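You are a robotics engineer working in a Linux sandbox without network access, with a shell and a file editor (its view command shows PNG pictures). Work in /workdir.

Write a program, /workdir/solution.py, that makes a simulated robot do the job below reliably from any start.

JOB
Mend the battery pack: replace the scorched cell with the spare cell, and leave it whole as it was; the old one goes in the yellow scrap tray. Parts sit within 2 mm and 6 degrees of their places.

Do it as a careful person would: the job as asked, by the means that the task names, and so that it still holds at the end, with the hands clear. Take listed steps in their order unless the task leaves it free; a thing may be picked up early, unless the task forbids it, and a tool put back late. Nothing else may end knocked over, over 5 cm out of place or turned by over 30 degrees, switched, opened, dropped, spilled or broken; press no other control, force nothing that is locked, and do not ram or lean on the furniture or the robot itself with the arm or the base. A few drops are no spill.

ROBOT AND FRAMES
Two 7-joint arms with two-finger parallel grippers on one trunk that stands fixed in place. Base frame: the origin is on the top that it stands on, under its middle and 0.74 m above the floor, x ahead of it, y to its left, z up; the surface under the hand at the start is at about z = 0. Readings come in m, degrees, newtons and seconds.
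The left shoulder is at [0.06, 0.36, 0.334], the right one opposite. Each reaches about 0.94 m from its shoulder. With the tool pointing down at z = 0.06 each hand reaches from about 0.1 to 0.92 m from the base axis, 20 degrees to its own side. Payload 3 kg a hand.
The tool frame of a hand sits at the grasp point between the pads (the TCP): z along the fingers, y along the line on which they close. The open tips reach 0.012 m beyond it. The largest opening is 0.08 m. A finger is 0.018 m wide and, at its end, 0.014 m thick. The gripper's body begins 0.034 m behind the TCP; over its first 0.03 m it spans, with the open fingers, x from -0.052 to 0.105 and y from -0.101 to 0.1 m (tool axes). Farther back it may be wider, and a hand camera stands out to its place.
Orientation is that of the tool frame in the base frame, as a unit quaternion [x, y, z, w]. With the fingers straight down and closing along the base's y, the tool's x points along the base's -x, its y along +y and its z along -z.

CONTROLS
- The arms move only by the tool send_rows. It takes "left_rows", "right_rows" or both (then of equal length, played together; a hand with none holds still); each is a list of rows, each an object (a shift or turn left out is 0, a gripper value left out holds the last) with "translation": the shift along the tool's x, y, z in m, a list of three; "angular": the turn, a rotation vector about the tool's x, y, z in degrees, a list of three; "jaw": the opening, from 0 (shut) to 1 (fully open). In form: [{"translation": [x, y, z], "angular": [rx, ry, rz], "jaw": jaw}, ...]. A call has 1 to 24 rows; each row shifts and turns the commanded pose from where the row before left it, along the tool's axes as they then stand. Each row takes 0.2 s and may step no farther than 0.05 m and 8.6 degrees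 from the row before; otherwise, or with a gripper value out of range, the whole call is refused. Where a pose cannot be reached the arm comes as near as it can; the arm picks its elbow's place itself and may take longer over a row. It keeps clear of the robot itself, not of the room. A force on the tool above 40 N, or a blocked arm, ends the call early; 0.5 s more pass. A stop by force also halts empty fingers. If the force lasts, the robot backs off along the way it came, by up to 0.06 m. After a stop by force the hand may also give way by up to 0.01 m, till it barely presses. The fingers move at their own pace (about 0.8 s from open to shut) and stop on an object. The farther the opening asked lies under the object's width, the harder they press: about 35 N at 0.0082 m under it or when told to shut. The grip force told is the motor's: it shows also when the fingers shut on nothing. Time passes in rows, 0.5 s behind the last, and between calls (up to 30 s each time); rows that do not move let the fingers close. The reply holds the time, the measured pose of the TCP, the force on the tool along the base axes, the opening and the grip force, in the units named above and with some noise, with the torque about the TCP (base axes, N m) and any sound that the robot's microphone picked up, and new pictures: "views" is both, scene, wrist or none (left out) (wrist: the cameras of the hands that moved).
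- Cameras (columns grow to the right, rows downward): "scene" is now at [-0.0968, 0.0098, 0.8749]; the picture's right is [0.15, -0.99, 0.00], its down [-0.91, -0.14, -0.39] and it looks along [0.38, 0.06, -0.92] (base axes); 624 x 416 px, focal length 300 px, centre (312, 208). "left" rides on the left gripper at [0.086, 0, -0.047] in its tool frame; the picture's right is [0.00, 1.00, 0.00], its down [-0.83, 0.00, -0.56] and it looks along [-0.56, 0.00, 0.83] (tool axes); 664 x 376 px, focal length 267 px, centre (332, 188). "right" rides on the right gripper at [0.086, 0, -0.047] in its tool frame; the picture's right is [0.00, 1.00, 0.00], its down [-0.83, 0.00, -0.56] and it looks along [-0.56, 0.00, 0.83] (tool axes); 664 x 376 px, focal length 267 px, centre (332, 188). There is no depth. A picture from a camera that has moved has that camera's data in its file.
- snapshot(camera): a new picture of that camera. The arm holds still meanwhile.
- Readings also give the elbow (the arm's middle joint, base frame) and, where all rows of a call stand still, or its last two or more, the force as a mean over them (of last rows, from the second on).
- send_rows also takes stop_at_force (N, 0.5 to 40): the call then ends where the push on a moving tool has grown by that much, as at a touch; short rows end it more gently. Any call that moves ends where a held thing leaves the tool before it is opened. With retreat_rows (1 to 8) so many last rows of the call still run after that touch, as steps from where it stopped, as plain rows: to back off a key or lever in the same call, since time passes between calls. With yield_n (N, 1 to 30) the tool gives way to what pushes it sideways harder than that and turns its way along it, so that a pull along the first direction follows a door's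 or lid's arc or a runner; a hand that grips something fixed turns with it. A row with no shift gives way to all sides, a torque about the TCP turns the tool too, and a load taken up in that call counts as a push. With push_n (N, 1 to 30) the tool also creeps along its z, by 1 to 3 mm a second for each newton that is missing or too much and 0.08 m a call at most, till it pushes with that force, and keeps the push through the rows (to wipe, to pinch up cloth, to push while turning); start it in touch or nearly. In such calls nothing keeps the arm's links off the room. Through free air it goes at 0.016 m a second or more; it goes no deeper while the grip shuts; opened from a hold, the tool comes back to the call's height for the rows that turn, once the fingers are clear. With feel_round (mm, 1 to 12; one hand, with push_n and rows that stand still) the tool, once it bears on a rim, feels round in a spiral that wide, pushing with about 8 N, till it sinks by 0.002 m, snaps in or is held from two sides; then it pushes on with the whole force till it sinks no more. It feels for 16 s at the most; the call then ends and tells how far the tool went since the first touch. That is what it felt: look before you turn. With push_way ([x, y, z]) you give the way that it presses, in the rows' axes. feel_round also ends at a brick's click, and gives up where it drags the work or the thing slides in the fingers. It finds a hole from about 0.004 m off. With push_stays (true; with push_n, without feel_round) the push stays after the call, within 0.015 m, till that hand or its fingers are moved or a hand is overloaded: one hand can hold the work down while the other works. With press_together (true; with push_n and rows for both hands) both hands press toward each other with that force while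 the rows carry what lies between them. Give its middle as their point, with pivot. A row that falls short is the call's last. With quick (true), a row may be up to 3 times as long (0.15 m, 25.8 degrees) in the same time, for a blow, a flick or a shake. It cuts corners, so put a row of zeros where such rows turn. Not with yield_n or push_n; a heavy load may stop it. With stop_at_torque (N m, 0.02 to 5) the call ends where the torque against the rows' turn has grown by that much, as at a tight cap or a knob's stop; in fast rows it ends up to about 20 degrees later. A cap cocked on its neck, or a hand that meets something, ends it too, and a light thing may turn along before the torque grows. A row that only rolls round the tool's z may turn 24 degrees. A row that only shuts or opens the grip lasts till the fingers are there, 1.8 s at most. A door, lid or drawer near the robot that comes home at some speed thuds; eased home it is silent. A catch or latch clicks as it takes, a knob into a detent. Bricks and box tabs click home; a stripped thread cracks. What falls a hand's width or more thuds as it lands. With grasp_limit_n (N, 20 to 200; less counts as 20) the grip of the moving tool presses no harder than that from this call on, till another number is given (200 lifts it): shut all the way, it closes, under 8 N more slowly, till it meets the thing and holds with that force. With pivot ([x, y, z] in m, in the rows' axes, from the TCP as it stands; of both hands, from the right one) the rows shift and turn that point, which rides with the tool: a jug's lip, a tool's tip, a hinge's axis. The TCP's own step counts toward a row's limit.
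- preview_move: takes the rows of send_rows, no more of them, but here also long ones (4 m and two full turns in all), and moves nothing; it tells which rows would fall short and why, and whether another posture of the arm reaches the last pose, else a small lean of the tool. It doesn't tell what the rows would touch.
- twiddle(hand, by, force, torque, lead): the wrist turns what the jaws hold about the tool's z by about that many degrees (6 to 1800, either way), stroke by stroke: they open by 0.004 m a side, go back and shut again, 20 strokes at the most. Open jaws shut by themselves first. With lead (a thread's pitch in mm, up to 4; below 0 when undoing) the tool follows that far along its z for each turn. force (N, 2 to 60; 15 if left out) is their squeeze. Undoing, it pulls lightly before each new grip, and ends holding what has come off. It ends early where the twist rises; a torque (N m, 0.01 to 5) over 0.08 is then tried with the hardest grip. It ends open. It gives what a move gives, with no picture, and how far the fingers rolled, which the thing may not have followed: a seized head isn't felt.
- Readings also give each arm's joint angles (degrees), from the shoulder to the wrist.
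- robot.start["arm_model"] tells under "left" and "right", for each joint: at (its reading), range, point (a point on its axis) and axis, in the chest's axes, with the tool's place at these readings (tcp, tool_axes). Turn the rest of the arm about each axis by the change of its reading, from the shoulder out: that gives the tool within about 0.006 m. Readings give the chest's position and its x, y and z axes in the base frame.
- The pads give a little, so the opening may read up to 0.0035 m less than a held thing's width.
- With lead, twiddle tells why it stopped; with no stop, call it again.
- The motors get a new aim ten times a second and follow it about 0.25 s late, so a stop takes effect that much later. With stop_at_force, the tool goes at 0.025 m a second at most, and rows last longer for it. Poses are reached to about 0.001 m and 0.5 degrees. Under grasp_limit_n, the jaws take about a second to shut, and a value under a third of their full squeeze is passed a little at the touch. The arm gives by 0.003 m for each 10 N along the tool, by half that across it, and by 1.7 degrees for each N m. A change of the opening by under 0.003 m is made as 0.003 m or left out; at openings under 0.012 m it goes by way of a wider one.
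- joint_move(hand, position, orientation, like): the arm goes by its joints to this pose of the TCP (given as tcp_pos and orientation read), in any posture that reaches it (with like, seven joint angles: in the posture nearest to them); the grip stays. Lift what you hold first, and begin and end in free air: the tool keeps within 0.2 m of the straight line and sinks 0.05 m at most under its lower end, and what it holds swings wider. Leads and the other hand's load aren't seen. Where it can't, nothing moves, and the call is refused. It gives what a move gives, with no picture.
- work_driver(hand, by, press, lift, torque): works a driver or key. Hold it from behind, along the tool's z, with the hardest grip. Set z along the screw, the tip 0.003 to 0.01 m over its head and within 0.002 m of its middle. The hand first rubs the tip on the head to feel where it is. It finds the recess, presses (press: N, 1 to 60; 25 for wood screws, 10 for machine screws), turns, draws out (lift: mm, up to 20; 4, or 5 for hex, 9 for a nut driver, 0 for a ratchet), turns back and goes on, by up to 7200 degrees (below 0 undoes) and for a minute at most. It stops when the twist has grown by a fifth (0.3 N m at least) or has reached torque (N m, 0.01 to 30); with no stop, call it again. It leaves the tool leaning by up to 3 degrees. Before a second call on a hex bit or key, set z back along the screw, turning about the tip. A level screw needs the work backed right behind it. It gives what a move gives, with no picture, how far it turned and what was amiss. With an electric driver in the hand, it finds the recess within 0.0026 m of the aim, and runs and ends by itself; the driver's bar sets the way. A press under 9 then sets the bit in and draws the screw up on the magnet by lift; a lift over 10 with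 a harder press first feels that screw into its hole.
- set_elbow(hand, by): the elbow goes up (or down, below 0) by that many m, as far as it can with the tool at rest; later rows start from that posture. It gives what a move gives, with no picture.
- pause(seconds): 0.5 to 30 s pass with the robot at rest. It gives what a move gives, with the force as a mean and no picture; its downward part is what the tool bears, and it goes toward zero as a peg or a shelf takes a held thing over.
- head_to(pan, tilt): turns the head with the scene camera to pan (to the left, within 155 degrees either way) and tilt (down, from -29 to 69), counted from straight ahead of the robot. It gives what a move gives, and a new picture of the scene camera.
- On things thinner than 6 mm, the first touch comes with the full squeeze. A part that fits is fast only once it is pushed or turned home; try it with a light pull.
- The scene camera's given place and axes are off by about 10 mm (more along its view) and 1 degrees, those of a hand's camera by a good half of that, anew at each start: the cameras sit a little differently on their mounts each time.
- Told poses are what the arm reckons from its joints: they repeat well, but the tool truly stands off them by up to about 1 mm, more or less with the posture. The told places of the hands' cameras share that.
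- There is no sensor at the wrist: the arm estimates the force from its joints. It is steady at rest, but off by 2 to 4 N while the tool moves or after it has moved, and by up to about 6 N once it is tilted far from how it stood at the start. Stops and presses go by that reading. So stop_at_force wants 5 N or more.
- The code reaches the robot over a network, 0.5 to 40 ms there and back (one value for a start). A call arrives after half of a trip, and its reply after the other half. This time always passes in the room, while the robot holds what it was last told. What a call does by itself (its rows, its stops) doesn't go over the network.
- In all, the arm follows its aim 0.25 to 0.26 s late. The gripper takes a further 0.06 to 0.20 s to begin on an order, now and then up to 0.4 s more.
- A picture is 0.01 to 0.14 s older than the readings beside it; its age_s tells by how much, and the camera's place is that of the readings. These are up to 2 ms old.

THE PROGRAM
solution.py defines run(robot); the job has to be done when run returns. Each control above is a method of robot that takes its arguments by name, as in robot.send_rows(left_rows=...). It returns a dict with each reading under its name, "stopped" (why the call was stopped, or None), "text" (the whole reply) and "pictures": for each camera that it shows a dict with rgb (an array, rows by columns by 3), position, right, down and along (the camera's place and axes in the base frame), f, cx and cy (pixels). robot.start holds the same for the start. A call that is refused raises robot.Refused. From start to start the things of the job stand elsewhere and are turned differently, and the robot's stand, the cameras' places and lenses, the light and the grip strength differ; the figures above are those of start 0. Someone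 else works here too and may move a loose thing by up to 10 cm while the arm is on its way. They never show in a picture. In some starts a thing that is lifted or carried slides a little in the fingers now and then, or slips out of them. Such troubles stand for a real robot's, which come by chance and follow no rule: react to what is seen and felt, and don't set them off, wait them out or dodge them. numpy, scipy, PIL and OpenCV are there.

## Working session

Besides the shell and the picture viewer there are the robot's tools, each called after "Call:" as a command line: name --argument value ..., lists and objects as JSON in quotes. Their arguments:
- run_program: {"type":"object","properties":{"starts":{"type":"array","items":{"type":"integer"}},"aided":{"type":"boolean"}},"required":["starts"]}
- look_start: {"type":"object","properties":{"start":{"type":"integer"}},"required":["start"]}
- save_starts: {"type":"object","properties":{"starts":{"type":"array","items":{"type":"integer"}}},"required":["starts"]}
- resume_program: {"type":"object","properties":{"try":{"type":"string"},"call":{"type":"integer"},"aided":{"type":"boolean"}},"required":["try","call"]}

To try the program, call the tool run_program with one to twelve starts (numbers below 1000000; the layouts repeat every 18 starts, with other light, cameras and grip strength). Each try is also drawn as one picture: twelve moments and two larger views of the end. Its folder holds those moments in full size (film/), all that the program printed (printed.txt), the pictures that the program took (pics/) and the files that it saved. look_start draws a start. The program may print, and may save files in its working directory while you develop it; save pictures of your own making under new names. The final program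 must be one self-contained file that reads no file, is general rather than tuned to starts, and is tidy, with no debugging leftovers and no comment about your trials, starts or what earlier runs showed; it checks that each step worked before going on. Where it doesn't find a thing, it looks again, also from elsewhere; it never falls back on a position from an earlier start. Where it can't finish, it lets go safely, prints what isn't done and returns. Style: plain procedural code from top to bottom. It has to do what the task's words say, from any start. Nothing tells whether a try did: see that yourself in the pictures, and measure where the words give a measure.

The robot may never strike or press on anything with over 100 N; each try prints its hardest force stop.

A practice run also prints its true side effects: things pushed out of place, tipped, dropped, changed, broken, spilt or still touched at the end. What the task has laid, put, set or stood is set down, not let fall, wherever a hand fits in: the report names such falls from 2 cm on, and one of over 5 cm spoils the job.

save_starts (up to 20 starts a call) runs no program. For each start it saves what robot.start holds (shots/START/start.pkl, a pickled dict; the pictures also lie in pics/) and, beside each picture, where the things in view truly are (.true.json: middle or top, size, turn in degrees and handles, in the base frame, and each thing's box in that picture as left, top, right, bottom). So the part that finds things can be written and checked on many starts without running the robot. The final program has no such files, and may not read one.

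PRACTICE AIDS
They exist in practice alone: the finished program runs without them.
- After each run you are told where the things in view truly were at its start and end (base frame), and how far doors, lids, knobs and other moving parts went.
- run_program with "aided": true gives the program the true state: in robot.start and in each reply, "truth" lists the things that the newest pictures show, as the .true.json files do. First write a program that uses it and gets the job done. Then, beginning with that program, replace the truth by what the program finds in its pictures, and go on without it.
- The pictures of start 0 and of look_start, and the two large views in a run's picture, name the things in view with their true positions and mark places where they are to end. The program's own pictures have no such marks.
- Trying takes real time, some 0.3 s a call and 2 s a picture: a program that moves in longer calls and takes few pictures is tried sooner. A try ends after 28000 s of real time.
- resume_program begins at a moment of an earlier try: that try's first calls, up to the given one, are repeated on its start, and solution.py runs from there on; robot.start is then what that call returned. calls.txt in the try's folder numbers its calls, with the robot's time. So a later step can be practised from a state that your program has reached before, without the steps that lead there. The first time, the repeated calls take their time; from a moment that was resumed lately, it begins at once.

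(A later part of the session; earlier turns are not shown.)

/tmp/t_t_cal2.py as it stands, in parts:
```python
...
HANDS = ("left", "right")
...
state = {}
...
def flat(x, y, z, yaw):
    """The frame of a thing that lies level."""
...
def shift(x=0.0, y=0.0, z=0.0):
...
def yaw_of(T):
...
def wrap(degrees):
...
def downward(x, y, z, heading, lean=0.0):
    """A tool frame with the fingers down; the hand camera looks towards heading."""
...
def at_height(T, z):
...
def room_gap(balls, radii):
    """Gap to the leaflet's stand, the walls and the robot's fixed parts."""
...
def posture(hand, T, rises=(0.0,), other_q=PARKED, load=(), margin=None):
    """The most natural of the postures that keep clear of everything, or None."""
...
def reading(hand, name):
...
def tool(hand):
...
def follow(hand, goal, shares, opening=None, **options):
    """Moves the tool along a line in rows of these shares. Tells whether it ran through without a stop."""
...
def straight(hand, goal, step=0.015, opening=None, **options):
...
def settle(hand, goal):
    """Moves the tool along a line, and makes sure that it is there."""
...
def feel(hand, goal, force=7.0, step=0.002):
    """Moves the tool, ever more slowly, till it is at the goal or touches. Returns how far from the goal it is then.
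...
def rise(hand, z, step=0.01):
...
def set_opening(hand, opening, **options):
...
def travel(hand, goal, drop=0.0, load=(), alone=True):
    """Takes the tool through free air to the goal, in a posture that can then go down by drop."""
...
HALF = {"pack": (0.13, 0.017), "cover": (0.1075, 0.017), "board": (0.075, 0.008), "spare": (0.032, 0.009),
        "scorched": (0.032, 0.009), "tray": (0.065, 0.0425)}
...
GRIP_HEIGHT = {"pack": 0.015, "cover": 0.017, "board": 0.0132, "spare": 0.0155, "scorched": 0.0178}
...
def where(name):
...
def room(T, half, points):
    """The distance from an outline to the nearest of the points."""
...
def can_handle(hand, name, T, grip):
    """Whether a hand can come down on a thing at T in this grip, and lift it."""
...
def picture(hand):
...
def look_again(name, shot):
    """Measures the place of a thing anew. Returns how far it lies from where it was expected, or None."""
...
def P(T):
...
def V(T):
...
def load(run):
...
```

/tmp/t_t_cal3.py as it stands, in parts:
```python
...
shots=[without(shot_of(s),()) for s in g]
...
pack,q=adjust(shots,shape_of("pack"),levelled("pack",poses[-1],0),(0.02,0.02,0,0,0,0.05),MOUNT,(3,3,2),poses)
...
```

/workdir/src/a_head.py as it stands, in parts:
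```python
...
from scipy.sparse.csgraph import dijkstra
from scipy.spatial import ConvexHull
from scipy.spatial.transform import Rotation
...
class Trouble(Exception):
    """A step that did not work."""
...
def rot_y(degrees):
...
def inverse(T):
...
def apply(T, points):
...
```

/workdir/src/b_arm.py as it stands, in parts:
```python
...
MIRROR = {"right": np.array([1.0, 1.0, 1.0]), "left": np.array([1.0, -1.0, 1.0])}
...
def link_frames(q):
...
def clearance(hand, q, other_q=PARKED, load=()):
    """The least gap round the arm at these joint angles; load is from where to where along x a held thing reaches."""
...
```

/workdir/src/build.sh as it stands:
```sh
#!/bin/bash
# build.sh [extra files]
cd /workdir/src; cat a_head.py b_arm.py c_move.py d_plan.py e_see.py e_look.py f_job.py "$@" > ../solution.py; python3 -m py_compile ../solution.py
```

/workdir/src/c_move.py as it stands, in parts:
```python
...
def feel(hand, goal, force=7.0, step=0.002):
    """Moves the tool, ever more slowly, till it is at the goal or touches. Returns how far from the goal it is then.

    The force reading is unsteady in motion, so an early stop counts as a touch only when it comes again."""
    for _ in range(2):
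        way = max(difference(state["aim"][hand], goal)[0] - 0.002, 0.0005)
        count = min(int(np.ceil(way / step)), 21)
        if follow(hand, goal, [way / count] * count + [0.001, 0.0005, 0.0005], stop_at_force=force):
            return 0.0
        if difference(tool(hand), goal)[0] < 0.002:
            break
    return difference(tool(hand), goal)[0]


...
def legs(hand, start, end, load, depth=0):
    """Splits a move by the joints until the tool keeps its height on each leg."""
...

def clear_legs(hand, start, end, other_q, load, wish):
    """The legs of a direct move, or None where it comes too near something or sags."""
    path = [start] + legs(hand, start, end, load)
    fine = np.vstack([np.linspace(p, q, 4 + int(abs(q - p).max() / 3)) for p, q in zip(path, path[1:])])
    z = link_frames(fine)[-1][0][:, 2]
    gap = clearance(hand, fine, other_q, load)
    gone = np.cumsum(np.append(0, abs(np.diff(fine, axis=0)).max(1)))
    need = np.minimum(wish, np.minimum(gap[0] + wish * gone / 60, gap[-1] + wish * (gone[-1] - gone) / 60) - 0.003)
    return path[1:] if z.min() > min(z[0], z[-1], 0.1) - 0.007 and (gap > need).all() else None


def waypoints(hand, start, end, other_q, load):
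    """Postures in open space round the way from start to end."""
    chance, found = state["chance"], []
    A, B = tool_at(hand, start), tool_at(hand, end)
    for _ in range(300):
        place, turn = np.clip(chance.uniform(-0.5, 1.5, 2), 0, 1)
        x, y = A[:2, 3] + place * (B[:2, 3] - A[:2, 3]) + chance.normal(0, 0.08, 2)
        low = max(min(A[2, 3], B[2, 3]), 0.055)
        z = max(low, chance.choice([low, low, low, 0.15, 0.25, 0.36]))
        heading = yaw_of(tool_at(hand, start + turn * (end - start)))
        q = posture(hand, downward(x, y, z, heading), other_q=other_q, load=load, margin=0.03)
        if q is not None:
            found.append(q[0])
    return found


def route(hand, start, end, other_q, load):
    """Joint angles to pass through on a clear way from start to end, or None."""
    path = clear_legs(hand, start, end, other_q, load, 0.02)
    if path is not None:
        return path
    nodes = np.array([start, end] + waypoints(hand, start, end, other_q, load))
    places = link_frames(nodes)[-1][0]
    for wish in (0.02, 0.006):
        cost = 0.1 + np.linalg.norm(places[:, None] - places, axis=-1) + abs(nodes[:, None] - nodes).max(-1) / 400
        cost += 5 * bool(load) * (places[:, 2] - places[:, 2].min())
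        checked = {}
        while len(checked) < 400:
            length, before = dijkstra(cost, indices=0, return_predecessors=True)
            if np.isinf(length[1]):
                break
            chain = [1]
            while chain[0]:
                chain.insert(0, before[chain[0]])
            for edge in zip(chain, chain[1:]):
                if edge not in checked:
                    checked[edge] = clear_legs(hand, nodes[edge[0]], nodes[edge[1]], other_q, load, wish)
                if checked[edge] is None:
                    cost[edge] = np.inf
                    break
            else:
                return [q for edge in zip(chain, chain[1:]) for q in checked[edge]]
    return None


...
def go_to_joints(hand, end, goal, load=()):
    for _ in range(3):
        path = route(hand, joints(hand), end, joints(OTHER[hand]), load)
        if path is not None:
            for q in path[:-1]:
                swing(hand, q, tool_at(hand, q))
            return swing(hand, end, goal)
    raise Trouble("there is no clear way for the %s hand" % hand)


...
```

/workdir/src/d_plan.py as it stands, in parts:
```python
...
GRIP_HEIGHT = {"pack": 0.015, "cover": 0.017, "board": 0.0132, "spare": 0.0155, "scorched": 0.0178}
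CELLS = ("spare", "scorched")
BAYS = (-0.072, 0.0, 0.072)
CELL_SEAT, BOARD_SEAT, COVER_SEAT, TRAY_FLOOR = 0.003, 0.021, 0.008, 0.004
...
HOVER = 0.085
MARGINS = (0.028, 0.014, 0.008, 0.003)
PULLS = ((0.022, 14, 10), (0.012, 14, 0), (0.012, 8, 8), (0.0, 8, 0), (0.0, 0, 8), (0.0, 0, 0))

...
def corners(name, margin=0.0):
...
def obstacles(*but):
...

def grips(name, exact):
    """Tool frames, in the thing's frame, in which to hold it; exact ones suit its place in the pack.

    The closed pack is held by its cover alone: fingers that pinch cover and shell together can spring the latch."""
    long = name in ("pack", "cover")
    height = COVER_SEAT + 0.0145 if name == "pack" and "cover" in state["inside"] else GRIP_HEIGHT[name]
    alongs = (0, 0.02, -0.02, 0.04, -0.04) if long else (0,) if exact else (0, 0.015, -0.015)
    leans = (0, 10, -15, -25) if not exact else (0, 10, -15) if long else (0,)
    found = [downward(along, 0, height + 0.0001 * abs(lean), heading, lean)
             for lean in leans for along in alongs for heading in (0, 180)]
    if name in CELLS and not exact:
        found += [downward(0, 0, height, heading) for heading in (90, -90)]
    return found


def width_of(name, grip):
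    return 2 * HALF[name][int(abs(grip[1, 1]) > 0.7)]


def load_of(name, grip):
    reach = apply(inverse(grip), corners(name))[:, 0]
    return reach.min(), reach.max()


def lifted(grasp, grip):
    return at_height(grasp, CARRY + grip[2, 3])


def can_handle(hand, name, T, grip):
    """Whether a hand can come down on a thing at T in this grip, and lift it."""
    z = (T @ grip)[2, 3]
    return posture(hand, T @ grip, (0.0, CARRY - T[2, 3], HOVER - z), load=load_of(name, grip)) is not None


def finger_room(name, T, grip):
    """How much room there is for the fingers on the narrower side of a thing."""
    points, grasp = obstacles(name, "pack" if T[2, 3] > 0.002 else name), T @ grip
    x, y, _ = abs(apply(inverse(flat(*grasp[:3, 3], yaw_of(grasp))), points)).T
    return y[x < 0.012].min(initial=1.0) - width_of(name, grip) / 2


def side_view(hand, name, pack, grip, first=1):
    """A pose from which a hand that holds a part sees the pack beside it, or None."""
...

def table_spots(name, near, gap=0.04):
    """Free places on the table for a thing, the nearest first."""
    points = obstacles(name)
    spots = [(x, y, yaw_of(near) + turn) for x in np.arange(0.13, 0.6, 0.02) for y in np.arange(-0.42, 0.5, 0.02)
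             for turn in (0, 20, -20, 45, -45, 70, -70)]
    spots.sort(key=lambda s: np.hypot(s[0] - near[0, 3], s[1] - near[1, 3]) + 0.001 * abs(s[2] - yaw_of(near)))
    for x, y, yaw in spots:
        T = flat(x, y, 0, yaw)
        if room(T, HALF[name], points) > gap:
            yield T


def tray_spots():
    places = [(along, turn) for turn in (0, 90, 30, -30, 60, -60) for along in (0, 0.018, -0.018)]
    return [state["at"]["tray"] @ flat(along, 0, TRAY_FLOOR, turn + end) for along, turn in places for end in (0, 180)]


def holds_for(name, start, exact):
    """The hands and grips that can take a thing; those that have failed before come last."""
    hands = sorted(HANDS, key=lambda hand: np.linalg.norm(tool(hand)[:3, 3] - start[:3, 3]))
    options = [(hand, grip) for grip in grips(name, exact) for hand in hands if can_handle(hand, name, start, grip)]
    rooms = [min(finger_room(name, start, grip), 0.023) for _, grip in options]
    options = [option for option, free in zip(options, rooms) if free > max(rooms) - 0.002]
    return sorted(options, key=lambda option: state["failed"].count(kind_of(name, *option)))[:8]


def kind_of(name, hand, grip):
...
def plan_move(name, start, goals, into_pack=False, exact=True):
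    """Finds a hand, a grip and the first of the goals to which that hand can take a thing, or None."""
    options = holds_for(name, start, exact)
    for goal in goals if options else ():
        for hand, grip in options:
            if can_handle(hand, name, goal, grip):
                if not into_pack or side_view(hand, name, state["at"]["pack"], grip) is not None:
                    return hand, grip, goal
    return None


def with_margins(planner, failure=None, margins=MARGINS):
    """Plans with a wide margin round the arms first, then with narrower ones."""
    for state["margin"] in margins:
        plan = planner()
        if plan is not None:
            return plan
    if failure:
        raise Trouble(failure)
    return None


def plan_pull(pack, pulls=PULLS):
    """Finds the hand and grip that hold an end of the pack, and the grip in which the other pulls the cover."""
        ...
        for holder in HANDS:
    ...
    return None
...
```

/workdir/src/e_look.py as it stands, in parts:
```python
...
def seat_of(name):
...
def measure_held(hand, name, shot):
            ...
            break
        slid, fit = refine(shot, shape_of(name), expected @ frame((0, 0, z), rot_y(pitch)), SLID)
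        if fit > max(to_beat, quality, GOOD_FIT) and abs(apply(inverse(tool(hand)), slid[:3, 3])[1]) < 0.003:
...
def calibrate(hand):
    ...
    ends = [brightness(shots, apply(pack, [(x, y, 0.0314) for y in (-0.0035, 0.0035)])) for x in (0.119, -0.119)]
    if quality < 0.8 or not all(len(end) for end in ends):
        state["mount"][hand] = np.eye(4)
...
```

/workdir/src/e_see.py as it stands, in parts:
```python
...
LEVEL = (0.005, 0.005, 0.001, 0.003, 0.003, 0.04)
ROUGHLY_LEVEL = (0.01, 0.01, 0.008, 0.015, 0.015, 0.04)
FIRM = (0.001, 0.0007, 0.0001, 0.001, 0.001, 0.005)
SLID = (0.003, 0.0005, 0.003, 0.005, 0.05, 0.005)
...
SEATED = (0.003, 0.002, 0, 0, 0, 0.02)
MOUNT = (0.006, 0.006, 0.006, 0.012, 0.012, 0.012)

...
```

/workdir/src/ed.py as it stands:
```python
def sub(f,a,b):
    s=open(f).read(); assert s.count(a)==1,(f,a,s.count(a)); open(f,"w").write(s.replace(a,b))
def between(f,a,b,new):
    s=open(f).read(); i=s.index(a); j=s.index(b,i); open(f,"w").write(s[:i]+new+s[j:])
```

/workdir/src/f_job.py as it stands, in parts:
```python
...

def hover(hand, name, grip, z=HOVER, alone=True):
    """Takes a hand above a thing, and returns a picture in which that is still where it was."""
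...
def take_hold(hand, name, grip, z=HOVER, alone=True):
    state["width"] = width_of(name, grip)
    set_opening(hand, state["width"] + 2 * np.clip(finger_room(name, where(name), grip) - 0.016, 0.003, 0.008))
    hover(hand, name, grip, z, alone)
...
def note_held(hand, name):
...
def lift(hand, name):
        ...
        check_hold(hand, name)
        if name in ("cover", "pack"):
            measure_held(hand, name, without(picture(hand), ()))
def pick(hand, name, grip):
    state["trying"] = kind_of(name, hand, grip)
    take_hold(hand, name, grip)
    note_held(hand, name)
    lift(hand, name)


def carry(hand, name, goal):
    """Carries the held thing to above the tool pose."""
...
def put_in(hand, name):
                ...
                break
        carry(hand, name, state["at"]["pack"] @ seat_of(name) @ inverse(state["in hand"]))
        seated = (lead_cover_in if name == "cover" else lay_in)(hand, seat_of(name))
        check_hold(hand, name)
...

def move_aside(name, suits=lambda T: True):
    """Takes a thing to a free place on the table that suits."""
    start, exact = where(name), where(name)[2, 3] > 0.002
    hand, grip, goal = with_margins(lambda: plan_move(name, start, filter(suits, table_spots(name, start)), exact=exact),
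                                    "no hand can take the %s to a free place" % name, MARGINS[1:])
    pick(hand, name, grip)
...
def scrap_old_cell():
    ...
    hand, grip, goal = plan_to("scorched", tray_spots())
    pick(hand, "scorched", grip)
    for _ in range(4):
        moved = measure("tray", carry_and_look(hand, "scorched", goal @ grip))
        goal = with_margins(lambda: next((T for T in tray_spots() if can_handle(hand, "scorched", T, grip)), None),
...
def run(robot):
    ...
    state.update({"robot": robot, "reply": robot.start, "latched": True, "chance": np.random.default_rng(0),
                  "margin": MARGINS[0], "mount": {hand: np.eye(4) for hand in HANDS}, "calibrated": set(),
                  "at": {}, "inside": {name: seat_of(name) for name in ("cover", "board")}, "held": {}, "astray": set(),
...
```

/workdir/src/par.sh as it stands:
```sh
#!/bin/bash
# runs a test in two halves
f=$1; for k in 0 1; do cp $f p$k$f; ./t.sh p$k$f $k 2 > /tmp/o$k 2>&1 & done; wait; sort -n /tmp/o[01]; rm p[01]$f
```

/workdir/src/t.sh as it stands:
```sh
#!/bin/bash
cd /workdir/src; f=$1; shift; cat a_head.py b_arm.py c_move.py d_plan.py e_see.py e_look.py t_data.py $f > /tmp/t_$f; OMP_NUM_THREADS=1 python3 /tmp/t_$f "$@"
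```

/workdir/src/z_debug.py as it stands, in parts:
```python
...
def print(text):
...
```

View /workdir/v/a1.png

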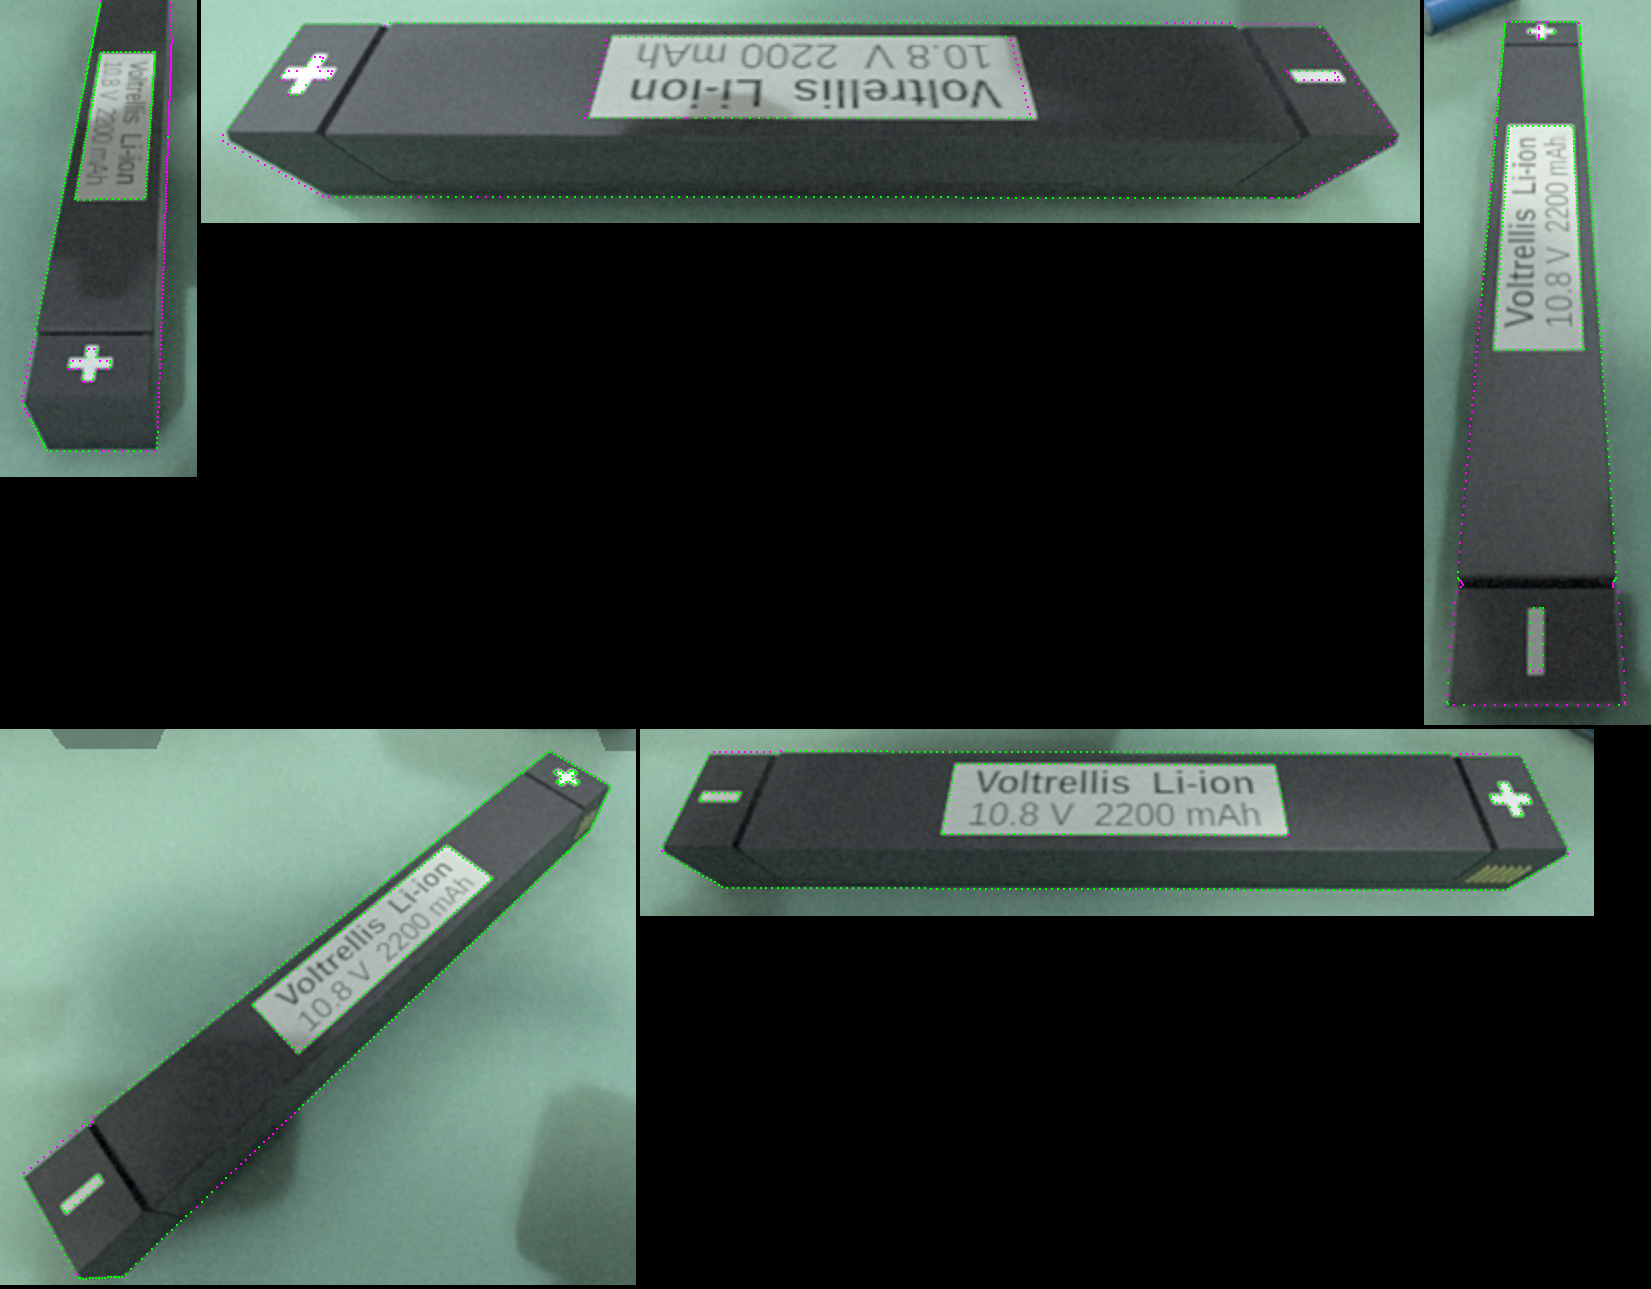

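```bash
cd /workdir/src; cat > t_map.py <<'EOF'
import copy
S=load("031_start85"); s=S[40]; state.update(s["state"]); state["margin"]=0.003
state["chance"]=np.random.default_rng(0)
print(P(state["leaflet"]))
def G(name,leans,alongs,rolls=(0,)):
    h=GRIP_HEIGHT[name]
    return [downward(a,0,h+0.0001*abs(l),hd,l) for l in leans for a in alongs for hd in (0,180)]
for name,yaw in (("board",-99),("board",-45)):
  print(name,yaw)
  for x in np.arange(0.58,0.04,-0.03):
    row=""
    for y in np.arange(0.5,-0.52,-0.03):
        T=flat(x,y,0,yaw); c="."
        for mark,leans in (("#",(0,)),("o",(10,-15,-25)),("+",(20,-35,-45)),("-",(-55,-65))):
            if any(can_handle(h,name,T,g) for g in G(name,leans,(0,)) for h in HANDS): c=mark;break
        row+=c+" "
    print("%.2f"%x,row)
EOF
time ./t.sh t_map.py
```

```text
(0.5200 0.0725 0.0000 -91.6)
board -99
0.58 # # # # o + . . . . . . . . . . . . . . . . . . + # # # # # + . . . 
0.55 # # # # o + . . . . . . . . . . . . . . . . . . . # # # # # + . . . 
0.52 # # # # o + . . . . . . . . . . . . . . . . . . . # # # # # + . . . 
0.49 # # # # # # o . . . . . . . . . . . . . . . . + o # # # # # + . . . 
0.46 # # # # # # o . . . . . . . . . . . . . . + o # # # # # # # + . . . 
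0.43 # # # # # # # # # # # # # # # # # # # # # # # # # # # # # # - . . . 
0.40 # # # # # # # # # # # # # # # # # # # # # # # # # # # # # # - . . . 
0.37 # # # o o # # # # # # # # # # # # # # # # # # # # # # # # o + . . . 
0.34 . + o o # # # # # # # # # # # # # # # # # # # # # # # # # # o + . . 
0.31 . + o o # # # # # # # # # # # # # # # # # # # # # # # # # # o o . . 
0.28 . + o o # # # # # # # # # # # # # # # # # # # # # # # # # # o o + + 
0.25 . . . . . . . + # # # # # # # # # # # # # # # # # # # o + . . - - + 
0.22 . . . . . . . . o # # # # # # # # # # # # # # # # # o - . . . . - - 
0.19 . . . . . . . . - o # # # # # # # # # # # # # # # + - . . . . . - - 
0.16 . . . . . . . . . - # # # # # # o - + o # # # o + - . . . . . . . - 
0.13 . . . . . . . . . . . # # # # o + . + o # # # + - . . . . . . . . - 
0.10 . . . . . . . . . . . . # o . . . . . o o o + + . . . . . . . . . . 
0.07 . . . . . . . . . . . . . . . . . . . . . o + . . . . . . . . . . . 
board -45
0.58 # # # # # . . . . . . . . . . . . . . . . . . . o # # # # # + . . . 
0.55 # # # # # . . . . . . . . . . . . . . . . . . . o # # # # # + . . . 
0.52 # # # # # . . . . . . . . . . . . . . . . . . . o # # # # # + . . . 
0.49 # # # # # . . . . . . . . . . . . . . . . . . . o # # # # # + . . . 
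0.46 # # # # # + . o o o o o o o o o o o + + + o o o o # # # # # o . . . 
0.43 # # # # # # # # # # # # # # # # # # # # # # # # # # # # # # o . . . 
0.40 # # # # # # # # # # # # # # # # # # # # # # # # # # # # # # o . . . 
0.37 # # # o o # # # # # # # # # # # # # # # # # # # # # # # # o o . . . 
0.34 o o o o # # # # # # # # # # # # # # # # # # # # # # # # # # o + + . 
0.31 + + + o # # # # # # # # # # # # # # # # # # # # # # # # # # o + . . 
0.28 - - + o o # # # # # # # # # # # # # # # # # # # # # # # # # . . . + 
0.25 - - + o o # # # # # # # # # # # # # # # # # # # # # o o # . . . . o 
0.22 . - - + + + - + + o # # # # # # # # # # # # # # o - . . . . . + + + 
0.19 . . . . . . . . - + o # # # # # # # # # # # # o . . . . . . . . - + 
0.16 . . . . . . . . . - + # # # o o # # # # # # # . . . . . . . . . . - 
0.13 . . . . . . . . . . + # # o - + o + + + o # # . . . . . . . . . . . 
0.10 . . . . . . . . . . - # o . . . . . . - + # # . . . . . . . . . . . 
0.07 . . . . . . . . . . - # . - . . . . . . + o o . . . . . . . . . . . 
real	0m36.206s
user	0m34.171s
sys	0m2.020s
```

```bash
cd /workdir/src; cat x_pull.py | head -50; grep -n "" ../runs/031_start85/calls.txt | sed -n '165,185p' | cut -c1-150
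```

```text
def run(robot):
    state.clear()
    state.update(robot=robot, reply=robot.start, sounds=[])
    state["aim"] = {hand: tool(hand) for hand in HANDS}
    hand = "right"
    print(tool(hand)[2, 3].round(4), reading(hand, "force"), reading(hand, "width"))
    for dz in (0.001, 0.001, 0.002, 0.004, 0.008, 0.012, 0.012):
        follow(hand, shift(z=dz) @ state["aim"][hand], [1, 1])
        print(tool(hand)[2, 3].round(4), reading(hand, "force"), reading(hand, "width"), state["sounds"])
165:165 265.6 s send_rows
166:166 266.3 s send_rows
167:167 267.0 s send_rows
168:168 267.1 s snapshot
169:169 270.4 s send_rows
170:170 271.1 s send_rows
171:171 271.8 s send_rows
172:172 272.5 s send_rows
173:173 272.5 s snapshot
174:174 275.5 s send_rows
175:175 276.2 s send_rows
176:176 277.0 s send_rows
177:177 277.7 s send_rows
178:178 277.7 s snapshot
179:179 280.8 s send_rows
180:180 281.5 s send_rows
181:181 282.2 s send_rows
182:182 282.9 s send_rows
183:183 282.9 s snapshot
184:184 285.6 s send_rows
185:185 286.3 s send_rows
```

```bash
cd /workdir/src; cat > x_drag.py <<'EOF'

import pickle
def run(robot):
    state.clear()
    S = pickle.load(open("/workdir/runs/031_start85/shots.pkl", "rb"))
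    state.update(S[41]["state"])
    state.update(robot=robot, reply=robot.start, chance=np.random.default_rng(0), margin=0.003)
    state["aim"] = {hand: tool(hand) for hand in HANDS}
    def drag(hand, name, T, way, depth):
        set_opening(hand, 0.0)
        travel(hand, shift(z=0.04) @ T, 0.04)
        short = feel(hand, shift(z=-0.003) @ T, 6.0)
        print(name, "short", round(short, 4), tool(hand)[:3, 3].round(4), reading(hand, "force"))
        straight(hand, shift(z=-depth) @ state["aim"][hand])
        print(reading(hand, "force"))
        straight(hand, shift(*way) @ state["aim"][hand], 0.004)
        print(reading(hand, "force"), tool(hand)[:3, 3].round(4))
        rise(hand, 0.12)
        set_opening(hand, 0.08)
        before = where(name)
        look_again(name, picture(hand))
        print("moved", (where(name) - before)[:3, 3].round(4), round(yaw_of(where(name)) - yaw_of(before), 1), "of", way)
    C = where("cover")
    drag("right", "cover", C @ downward(0, 0, 0.023 + 0.012, 0), C[:3, 1] * 0.04, 0.001)
    B = where("board")
    for lean in (0, 20, -20, 35, -35, -50):
        found = [(h, T) for hd in range(0, 360, 15) for h in HANDS for T in [downward(*B[:2, 3], 0.0072, hd, lean) @ shift(z=-0.012)]
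                 for T in [shift(z=0.009 * abs(np.sin(np.radians(lean)))) @ T] if posture(h, T, (0, 0.04)) is not None]
        print(lean, [(h, round(yaw_of(T))) for h, T in found])
        if found:
            h, T = found[len(found) // 2]
            drag(h, "board", T, np.array([0.02, -0.04, 0]), 0.001)
            break
EOF
./build.sh x_drag.py
```

```text
(no output)
```

Call:
resume_program --try "031_start85" --call 168

```text
start 85: the program ran to its end; ended at 303 s after 18 calls; force stops 0; side effects: none; picture: runs/032_start85/film.png
truly, at the start (base frame, m): battery pack shell middle [0.201, 0.1, 0.016], turned -102.0 degrees; spare cell middle [0.181, -0.101, 0.009], turned 155.0 degrees; pack cover middle [0.201, 0.1, 0.02], turned -102.0 degrees; scrap top [0.382, 0.089, 0.004], turned 146.0 degrees; leaflet middle [0.616, 0.066, 0.133], turned -92.0 degrees
truly, at the end (base frame, m): battery pack shell middle [0.232, 0.1, 0.016], turned -101.0 degrees; lithium cell middle [0.246, 0.17, 0.012], turned -101.0 degrees; spare cell middle [0.232, 0.099, 0.012], turned -101.0 degrees; protection board middle [0.141, 0.202, 0.004], turned -99.0 degrees; pack cover middle [0.351, -0.058, 0.012], turned -56.0 degrees; scorched cell middle [0.384, 0.094, 0.013], turned -35.0 degrees; scrap top [0.382, 0.089, 0.004], turned 146.0 degrees; yellow scrap tray middle [0.382, 0.089, 0.013], turned 146.0 degrees
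cover short 0.0036 [ 0.3495 -0.0578  0.0356] [-0.7  0.2 -0.3]
[-1.2 -0.4  2.1]
[2.4 2.4 5.4] [ 0.3839 -0.0345  0.0371]
moved [ 0.0025 -0.      0.    ] 0.0 of [0.03320948 0.02229641 0.        ]
0 [('right', 90), ('right', -255), ('right', -240), ('right', -225), ('right', -210)]
board short 0.0036 [0.1368 0.2068 0.0198] [ 0.2  0.9 -0.1]
[-1.7 -1.2  0.9]
[-0.1  1.8 -1.4] [0.1571 0.1681 0.0193]
moved [ 0.0048 -0.0053  0.    ] 0.3 of [ 0.02 -0.04  0.  ]
```

```bash
cd /workdir/src; cat > t_map.py <<'EOF'
S=load("031_start85"); s=S[40]; state.update(s["state"]); state["margin"]=0.003
def G(name,leans,skews):
    h=GRIP_HEIGHT[name]
    return [downward(0,0,h+0.0001*abs(l),hd+k,l) for l in leans for k in skews for hd in (0,180)]
rows={}
for name,yaw in (("board",-99),("board",-135),("board",0)):
  for x in np.arange(0.31,0.04,-0.03):
    row=""
    for y in np.arange(0.44,-0.46,-0.03):
        T=flat(x,y,0,yaw); c="."
        if room(T,HALF[name],np.array([[0.06+r*np.cos(a),sd*0.36+r*np.sin(a),0] for r in (0,0.05,0.11) for a in np.arange(0,6.3,0.1) for sd in (1,-1)]+[[0.056*np.cos(a),0.056*np.sin(a),0] for a in np.arange(0,6.3,0.1)]))==0: row+=" "; continue
        for mark,leans,sk in (("#",(0,10,-15,-25),(0,)),("2",(0,10,-15,-25),(20,-20)),("4",(0,10,-15,-25),(40,-40)),("+",(20,-40,-55),(0,20,-20,40,-40)),("9",(0,15,-15,-30,-50),(65,-65,90))):
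            if any(posture(h,T@g,(0,0.04)) is not None for g in G(name,leans,sk) for h in HANDS): c=mark;break
        row+=c
    rows.setdefault(x,[]).append(row)
for x,r in rows.items(): print("%.2f"%x,"  |  ".join(r))
EOF
time ./t.sh t_map.py
```

```text
0.31 ##############################2  |  #############################4+  |  #############################29
0.28 ##############################+  |  22############################+  |  #############################++
0.25 +++422####################2444+  |  ++4###########################+  |  +2##########################24+
0.22 ++++42###################24++++  |     42222################   #+++  |  +     ###################     +
0.19 9+...+4#################2+...++  |      +++42##############     +++  |        ##################      +
0.16        ########22#####           |       .9+2#############       .9  |         2###############        
0.13    .    ######242#####     .     |        .+2#######222###        .  |         +2###### #####24        
0.10          ####++.+####            |         .22##   ++42###           |         .42###    ####2+        
0.07          ##2  ...++#4            |          4###    .9+2##           |         .+2#22    +2#24.        
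0.04          +2        4+            |           +#      9992#           |         .+424+    +422+.        
real	0m12.919s
user	0m12.803s
sys	0m0.064s
```

```bash
cd /workdir/src; cat > x_skew.py <<'EOF'

import pickle
def run(robot):
    state.clear()
    S = pickle.load(open("/workdir/runs/031_start85/shots.pkl", "rb"))
    state.update(S[34]["state"])
    state.update(robot=robot, reply=robot.start, chance=np.random.default_rng(0), margin=0.003)
    state["aim"] = {hand: tool(hand) for hand in HANDS}
    def test(name, skew):
        T = where(name)
        hand, G = next((h, T @ downward(0, 0, GRIP_HEIGHT[name], hd + skew)) for h in ("right", "left") for hd in (0, 180) if posture(h, T @ downward(0, 0, GRIP_HEIGHT[name], hd + skew), (0, 0.07)) is not None)
        w = 2 * HALF[name][1]
        set_opening(hand, w / np.cos(np.radians(skew)) + 0.018 * abs(np.tan(np.radians(skew))) + 0.012)
        travel(hand, at_height(G, 0.085), 0.07)
        settle(hand, at_height(G, 0.04))
        short = feel(hand, G, 8.0, 0.003)
        got = set_opening(hand, 0.0)
        follow(hand, state["aim"][hand], [1, 1, 1])
        got2 = reading(hand, "width")
        set_opening(hand, got + 0.014)
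        rise(hand, 0.1)
        set_opening(hand, 0.08)
        r = look_again(name, picture(hand))
        print(name, skew, "short", short, "width", got, got2, "turned", round(wrap(yaw_of(where(name)) - yaw_of(T)), 1), (where(name) - T)[:2, 3].round(4), r is not None)
    for name in ("spare", "cover", "board"):
        for skew in (20, -40, 60):
            try:
                test(name, skew)
            except (Trouble, StopIteration) as t:
                print(name, skew, repr(t))
EOF
./build.sh x_skew.py; grep -n " 224\.\| 22[2-6]\." ../runs/031_start85/calls.txt
```

```text
137:137 224.2 s joint_move
138:138 224.2 s snapshot
139:139 225.8 s send_rows
140:140 225.8 s snapshot
141:141 226.7 s send_rows
```

Call:
resume_program --try "031_start85" --call 138

```text
start 85: the program ran to its end; ended at 365 s after 93 calls; force stops 1, the hardest at 40 N; side effects: none; picture: runs/033_start85/film.png
truly, at the start (base frame, m): battery pack shell middle [0.201, 0.1, 0.016], turned -102.0 degrees; spare cell middle [0.181, -0.101, 0.009], turned 155.0 degrees; pack cover middle [0.201, 0.1, 0.02], turned -102.0 degrees; scrap top [0.382, 0.089, 0.004], turned 146.0 degrees; leaflet middle [0.616, 0.066, 0.133], turned -92.0 degrees
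truly, at the end (base frame, m): battery pack shell middle [0.234, 0.099, 0.016], turned -101.0 degrees; lithium cell middle [0.248, 0.17, 0.012], turned -101.0 degrees; spare cell middle [0.317, -0.202, 0.009], turned -161.0 degrees; lithium cell middle [0.221, 0.029, 0.012], turned -101.0 degrees; protection board middle [0.171, 0.149, 0.004], turned -61.0 degrees; pack cover middle [0.382, -0.123, 0.012], turned -95.0 degrees; scorched cell middle [0.384, 0.094, 0.013], turned -35.0 degrees; scrap top [0.382, 0.089, 0.004], turned 146.0 degrees; yellow scrap tray middle [0.382, 0.089, 0.013], turned 146.0 degrees; spare cell rest middle [0.278, -0.115, 0.003], turned -90.0 degrees; leaflet middle [0.616, 0.066, 0.133], turned -92.0 degrees
spare 20 short 0.0 width 0.017 0.017 turned 20.9 [0.0015 0.0004] True
spare -40 short 0.0 width 0.0168 0.0168 turned -39.5 [ 0.0022 -0.0004] True
spare 60 short 0.0 width 0.017 0.017 turned 59.8 [-0.0192 -0.0061] True
cover 20 short 0.01870776695496998 width 0.0 0.0 turned -0.0 [ 0.0316 -0.0661] True
cover -40 short 0.0 width 0.0336 0.0336 turned -38.7 [0.0019 0.0028] True
cover 60 short 0.018702256542831332 width 0.0 0.0 turned -0.0 [-0.0003 -0.    ] True
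board 20 short 0.0 width 0.0148 0.0148 turned 21.0 [0.001  0.0005] True
board -40 short 0.0 width 0.0148 0.0148 turned -39.7 [0.0024 0.003 ] True
board 60 short 0.0 width 0.0138 0.0138 turned 59.3 [-0.002   0.0044] True
```

```bash
cd /workdir/src; mkdir -p old/v4; cp a_head.py b_arm.py c_move.py d_plan.py e_see.py e_look.py f_job.py z_*.py old/v4/; python3 - <<'EOF'
from ed import *
# calibration
sub("e_look.py","if quality < 0.8 or not all","if quality < 0.65 or not all")
sub("e_see.py","ROUGHLY_LEVEL = (0.01, 0.01, 0.008,","ROUGHLY_LEVEL = (0.01, 0.01, 0.012,")
sub("e_see.py","MOUNT = (0.006, 0.006, 0.006,","MOUNT = (0.006, 0.006, 0.01,")
sub("e_look.py","rot_y(pitch)), SLID)","rot_y(pitch)), SLID, 0.01)")

# grips
sub("d_plan.py",'''CELLS = ("spare", "scorched")''','''CELLS, LONG = ("spare", "scorched"), ("pack", "cover")''')
sub("d_plan.py",'''MARGINS = (0.028, 0.014, 0.008, 0.003)
''','''FINGER_ROOM = 0.0185
MARGINS = (0.028, 0.014, 0.008, 0.003)
STANDARDS = ((0.028, False), (0.014, False), (0.008, False), (0.014, True), (0.003, True))
''')
between("d_plan.py","def grips(name, exact):","def lifted(",'''def grips(name, exact):
    """Tool frames, in the thing's frame, in which to hold it; exact ones suit its place in the pack.

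    The closed pack is held by its cover alone: fingers that pinch cover and shell together can spring the latch."""
    height = COVER_SEAT + 0.0145 if name == "pack" and "cover" in state["inside"] else GRIP_HEIGHT[name]
    alongs = (0,) if not state["any grip"] else (0, 0.02, -0.02) if name in LONG else (0,) if exact else (0, 0.012, -0.012)
    leans = (0, 10, -15, -25) if not exact else (0, 10, -15) if name in LONG else (0,)
    found = [downward(along, 0, height + 0.0001 * abs(lean), heading, lean)
             for along in alongs for lean in leans for heading in (0, 180)]
    if name in CELLS and not exact:
        found += [downward(0, 0, height, heading) for heading in (90, -90)]
    return found


def skew_grips(name, T, exact):
    """Grips that stand at an angle to a thing on the table. The closing fingers turn it into line."""
    if not state["any grip"] or T[2, 3] > 0.002:
        return []
    points = obstacles(name)
    skews = [skew for skew in (20, -20, 40, -40)
             if all(room(T @ flat(0, 0, 0, skew * share), HALF[name], points) > 0.003 for share in (0.5, 1))]
    return [flat(0, 0, 0, skew) @ grip for skew in skews for grip in grips(name, exact) if grip[0, 3] == 0]


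def skew_of(grip):
    return (yaw_of(grip) + 45) % 90 - 45


def in_line(grip):
    return flat(0, 0, 0, -skew_of(grip)) @ grip


def width_of(name, grip):
    return 2 * HALF[name][int(abs(grip[1, 1]) > 0.7)]


def span_of(name, grip):
    """The least opening at which the fingers pass down on both sides of a thing."""
    skew = np.radians(abs(skew_of(grip)))
    return width_of(name, grip) / np.cos(skew) + 0.018 * np.tan(skew)


def load_of(name, grip):
    reach = apply(inverse(in_line(grip)), corners(name))[:, 0]
    return reach.min(), reach.max()


''')
sub("d_plan.py","return y[x < 0.012].min(initial=1.0) - width_of(name, grip) / 2","return y[x < 0.012].min(initial=1.0) - span_of(name, grip) / 2")
sub("d_plan.py",'''    options = [(hand, grip) for grip in grips(name, exact) for hand in hands if can_handle(hand, name, start, grip)]
''','''    options = [(hand, grip) for grip in grips(name, exact) + skew_grips(name, start, exact) for hand in hands
               if span_of(name, grip) < 0.074 and can_handle(hand, name, start, grip)]
''')
sub("d_plan.py","key=lambda option: state[\"failed\"].count(kind_of(name, *option)))[:8]","key=lambda option: state[\"failed\"].count(kind_of(name, *option)))[:12]")
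sub("d_plan.py",'''            if can_handle(hand, name, goal, grip):
                if not into_pack or side_view(hand, name, state["at"]["pack"], grip) is not None:''','''            if can_handle(hand, name, goal, in_line(grip)):
                if not into_pack or side_view(hand, name, state["at"]["pack"], in_line(grip)) is not None:''')
between("d_plan.py","def with_margins(","def plan_pull(",'''def best_plan(planner, failure=None, standards=STANDARDS):
    """Plans with a wide margin round the arms and a plain grip first, then with less."""
    for state["margin"], state["any grip"] in standards:
        plan = planner()
        if plan is not None:
            return plan
    if failure:
        raise Trouble(failure)
    return None


def plan_slide(name, other):
    """Finds a hand, a grip at an end of a long thing, and a place to which that can be slid away from another."""
    start = where(name)
    goal = start @ shift(y=-0.025 * np.sign(apply(inverse(start), where(other)[:3, 3])[1]))
    if name not in LONG or room(goal, HALF[name], obstacles(name, other)) < 0.003:
        return None
    ends = [downward(end * (HALF[name][0] - 0.009), 0, 0.02, heading, lean)
            for lean in (0, -15) for end in (1, -1) for heading in (0, 180)]
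    for grip in ends:
        for hand in HANDS if finger_room(name, start, grip) > FINGER_ROOM else ():
            if all(posture(hand, T @ grip, (0.0, HOVER - 0.02)) is not None for T in (start, goal)):
                return name, hand, grip, goal
    return None


''')
for f in ("e_look.py","f_job.py","t_plan.py"):
    s=open(f).read().replace("with_margins","best_plan").replace("MARGINS[1:]","STANDARDS[1:]"); open(f,"w").write(s)

# job
sub("f_job.py",'''    set_opening(hand, state["width"] + 2 * np.clip(''','''    set_opening(hand, span_of(name, grip) + 2 * np.clip(''')
sub("f_job.py",'''    take_hold(hand, name, grip)
    note_held(hand, name)
''','''    take_hold(hand, name, grip)
    note_held(hand, name)
    state["in hand"] = state["in hand"] @ flat(0, 0, 0, skew_of(grip))
''')
sub("f_job.py",'''        if name in ("cover", "pack"):''','''        if name in LONG:''')
sub("f_job.py",'''    for _ in range(3):
        for _ in range(3):
            view =''','''    for _ in range(3):
        for _ in range(3):
            check_seat(name)
            view =''')
sub("f_job.py",'''                break
        carry(hand, name, state["at"]["pack"] @ seat_of(name)''','''                break
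        check_seat(name)
        carry(hand, name, state["at"]["pack"] @ seat_of(name)''')
sub("f_job.py",'''def hover(hand,''','''def check_seat(name):
    if inverse(state["in hand"])[2, 3] > GRIP_HEIGHT[name] + 0.007:
        raise Trouble("the %s has slid in the fingers" % name)


def hover(hand,''')
sub("f_job.py",'''def move_aside(name, suits=lambda T: True):
    """Takes a thing to a free place on the table that suits."""
''','''def make_finger_room(name):
    """Where the fingers do not fit in beside a part on the table, slides it and its neighbour apart."""
    T = where(name)
    if name == "pack" or T[2, 3] > 0.002 or max(finger_room(name, T, grip) for grip in grips(name, False)) > FINGER_ROOM:
        return
    other = min(set(state["at"]) - {name}, key=lambda other: room(where(other), HALF[other], [T[:3, 3]]))
    plan = best_plan(lambda: plan_slide(name, other) or plan_slide(other, name))
    if plan is not None:
        mover, hand, grip, goal = plan
        take_hold(hand, mover, grip)
        straight(hand, goal @ grip, 0.003)
        state["at"][mover] = goal
        set_opening(hand, state["width"] + 0.008)
        rise(hand, HOVER)


def move_aside(name, suits=lambda T: True):
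    """Takes a thing to a free place on the table that suits."""
    make_finger_room(name)
''')
sub("f_job.py",'''    for _ in range(2):
        found = best_plan(lambda: plan(where(name)))''','''    make_finger_room(name)
    for _ in range(2):
        found = best_plan(lambda: plan(where(name)))''')
sub("f_job.py",'''    pick(hand, "scorched", grip)
''','''    pick(hand, "scorched", grip)
    grip = in_line(grip)
''')
sub("f_job.py",'''"margin": MARGINS[0], ''','''"margin": MARGINS[0], "any grip": False, ''')

# routes that do not pass over things
between("c_move.py","def clear_legs(","def waypoints(",'''def load_gaps(hand, q, load, points):
    """For each point on the table, how near the held thing comes to it at these joint angles, seen from above."""
    position, axes = link_frames(q)[-1]
    line = (position[:, None] + np.linspace(*load, 9)[:, None] * axes[:, None, :, 0]) * MIRROR[hand]
    return cKDTree(line[..., :2].reshape(-1, 2)).query(points[:, :2])[0]


def clear_legs(hand, start, end, other_q, load, wish, shunned):
    """The legs of a direct move, or None where it comes too near something, sags or passes over shunned points."""
    path = [start] + legs(hand, start, end, load)
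    fine = np.vstack([np.linspace(p, q, 4 + int(abs(q - p).max() / 3)) for p, q in zip(path, path[1:])])
    if len(shunned) and load_gaps(hand, fine, load, shunned).min() < 0.025:
        return None
    z = link_frames(fine)[-1][0][:, 2]
    gap = clearance(hand, fine, other_q, load)
    gone = np.cumsum(np.append(0, abs(np.diff(fine, axis=0)).max(1)))
    need = np.minimum(wish, np.minimum(gap[0] + wish * gone / 60, gap[-1] + wish * (gone[-1] - gone) / 60) - 0.003)
    return path[1:] if z.min() > min(z[0], z[-1], 0.1) - 0.007 and (gap > need).all() else None


''')
between("c_move.py","def route(","        cost = 0.1 +",'''def route(hand, start, end, other_q, load):
    """Joint angles to pass through on a clear way from start to end, or None. A load goes round things where it can."""
    things = ()
    if load:
        things = obstacles(state["held"][hand])
        things = things[load_gaps(hand, np.array([start, end]), load, things) > 0.04]
    path = clear_legs(hand, start, end, other_q, load, 0.02, things)
    if path is not None:
        return path
    nodes = np.array([start, end] + waypoints(hand, start, end, other_q, load))
    places = link_frames(nodes)[-1][0]
    for wish, shunned in ((0.02, things), (0.02, ()), (0.006, ()))[not load:]:
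''')
sub("c_move.py","other_q, load, wish)\n                if checked","other_q, load, wish, shunned)\n                if checked")
sub("a_head.py","from scipy.spatial import ConvexHull","from scipy.spatial import ConvexHull, cKDTree")
EOF
cat t_plan.py
```

```text
import json,time,pickle
np.set_printoptions(suppress=True,linewidth=200,precision=3)
def P(T): return '(%.3f %.3f %.0f)'%(T[0,3],T[1,3],wrap(yaw_of(T)))
for i in range(int(sys.argv[1]),18,int(sys.argv[2])):
    L=json.load(open(f'../shots/{i}/pics/000_scene.true.json'))['things']
    state['reply']=pickle.load(open(f'../shots/{i}/start.pkl','rb'))
    T={t['name']:t for t in L if t['name']!='leaflet' or t['centre'][1]>-0.4}
    F=lambda n:flat(*T[n].get('centre',T[n].get('top'))[:2],0,T[n]['yaw'])
    state['leaflet']=F('leaflet')@shift(y=-0.0965); state['bay']=None; state['failed']=[]
    state['inside']={'cover':0}; state['at']={'pack':F('battery pack shell'),'spare':F('spare cell'),'tray':F('scrap')}
    state['clutter']=np.vstack([spread(F('leaflet'),(0.21,0.0965),0.012)]+([spread(F('spare cell rest'),(0.038,0.018))] if 'spare cell rest' in T else []))
    t=time.time(); pack=state['at']['pack']; out=f'{i} {P(pack)}'
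    def levers(pack):
        o=''
        for p in PULLS:
            r=best_plan(lambda:plan_pull(pack,[p]))
            o+=str(MARGINS.index(state['margin'])) if r else '-'
        return o
    out+=' '+levers(pack)
    state['margin']=MARGINS[2]
    if not workable(pack):
        planner=lambda: plan_move('pack',pack,work_spots(pack))
        hand,grip,pack=best_plan(planner,'x',STANDARDS[1:]); state['at']['pack']=pack
        out+=f' -> {P(pack)} by {hand} m={state["margin"]} '+levers(pack)
    print(out,round(time.time()-t,1))
```

```bash
cd /workdir/src; python3 - <<'EOF'
from ed import *
between("d_plan.py","def table_spots(","def tray_spots(",'''def table_spots(name, near, gap=0.04):
    """Free places on the table for a thing; near ones and those in the open come first."""
    points = obstacles(name)
    places = np.array([(x, y, 0.06) for x in np.arange(0.13, 0.6, 0.02) for y in np.arange(-0.42, 0.5, 0.02)])
    hemmed_in = np.clip(0.15 - room_gap(places[:, None], np.zeros(1)), 0, None)
    costs = np.hypot(*(places - near[:3, 3])[:, :2].T) + 2 * hemmed_in
    spots = [(cost + 0.001 * abs(turn), x, y, turn) for cost, (x, y, _) in zip(costs, places)
             for turn in (0, 20, -20, 45, -45, 70, -70)]
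    for _, x, y, turn in sorted(spots):
        T = flat(x, y, 0, yaw_of(near) + turn)
        if room(T, HALF[name], points) > gap:
            yield T


''')
s=open("t_plan.py").read().replace("state['failed']=[]","state['failed']=[]; state['any grip']=False").replace("m={state[\"margin\"]} '","m={state[\"margin\"]} {state[\"any grip\"]} {V(grip)} '")
s=s.replace("        out+=f' ->","        back=best_plan(lambda: plan_move('pack',pack,[F('battery pack shell')])); out+=f' back {state[\"margin\"]} {state[\"any grip\"]} {back is not None}'; best_plan(planner,'x',STANDARDS[1:]) if 0 else 0\n        out+=f' ->").replace("state['at']['pack']=pack\n","state['at']['pack']=pack; out+=f' there {state[\"margin\"]} {state[\"any grip\"]} along {grip[0,3]}'\n").replace(" m={state[\"margin\"]} {state[\"any grip\"]} {V(grip)} "," ")
open("t_plan.py","w").write(s)
EOF
time ./par.sh t_plan.py
```

```text
0 (0.283 0.005 -53) ----13 0.3
1 (0.266 -0.022 -131) ----13 0.3
2 (0.246 0.094 -128) ---3-2 0.2
3 (0.180 0.144 -82) ------ there 0.014 True along 0.0 back 0.003 True True -> (0.210 0.080 -62) by right -1-1-2 1.7
4 (0.278 0.081 -96) 111112 0.1
5 (0.197 0.001 -111) ------ there 0.014 False along 0.0 back 0.028 False True -> (0.230 0.000 -111) by left ----12 0.5
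6 (0.284 -0.033 -123) --2-12 0.2
7 (0.356 0.074 -100) 111112 0.1
8 (0.292 0.027 -93) ----12 0.2
9 (0.343 0.071 -102) 222222 there 0.008 False along 0.0 back 0.008 False True -> (0.290 0.080 -102) by right 111112 0.4
10 (0.144 0.029 -108) ------ there 0.003 True along 0.0 back 0.003 True True -> (0.190 0.060 -88) by right -----2 4.8
11 (0.171 0.087 -115) ------ there 0.014 False along 0.0 back 0.028 False True -> (0.210 -0.040 -95) by right ----12 1.4
12 (0.277 0.078 -113) 111112 0.1
13 (0.201 0.100 -102) ------ there 0.014 False along 0.0 back 0.028 False True -> (0.230 0.100 -102) by right -1---- 0.6
14 (0.177 0.094 -94) ------ there 0.014 False along 0.0 back 0.028 False True -> (0.210 0.080 -94) by right ---1-2 0.6
15 (0.339 -0.033 -101) ----32 there 0.008 False along 0.0 back 0.008 False True -> (0.310 -0.040 -81) by right --1112 0.6
16 (0.295 -0.022 -109) 2-1112 0.2
17 (0.308 0.037 -155) ---1-2 0.4
real	0m7.352s
user	0m13.486s
sys	0m0.181s
```

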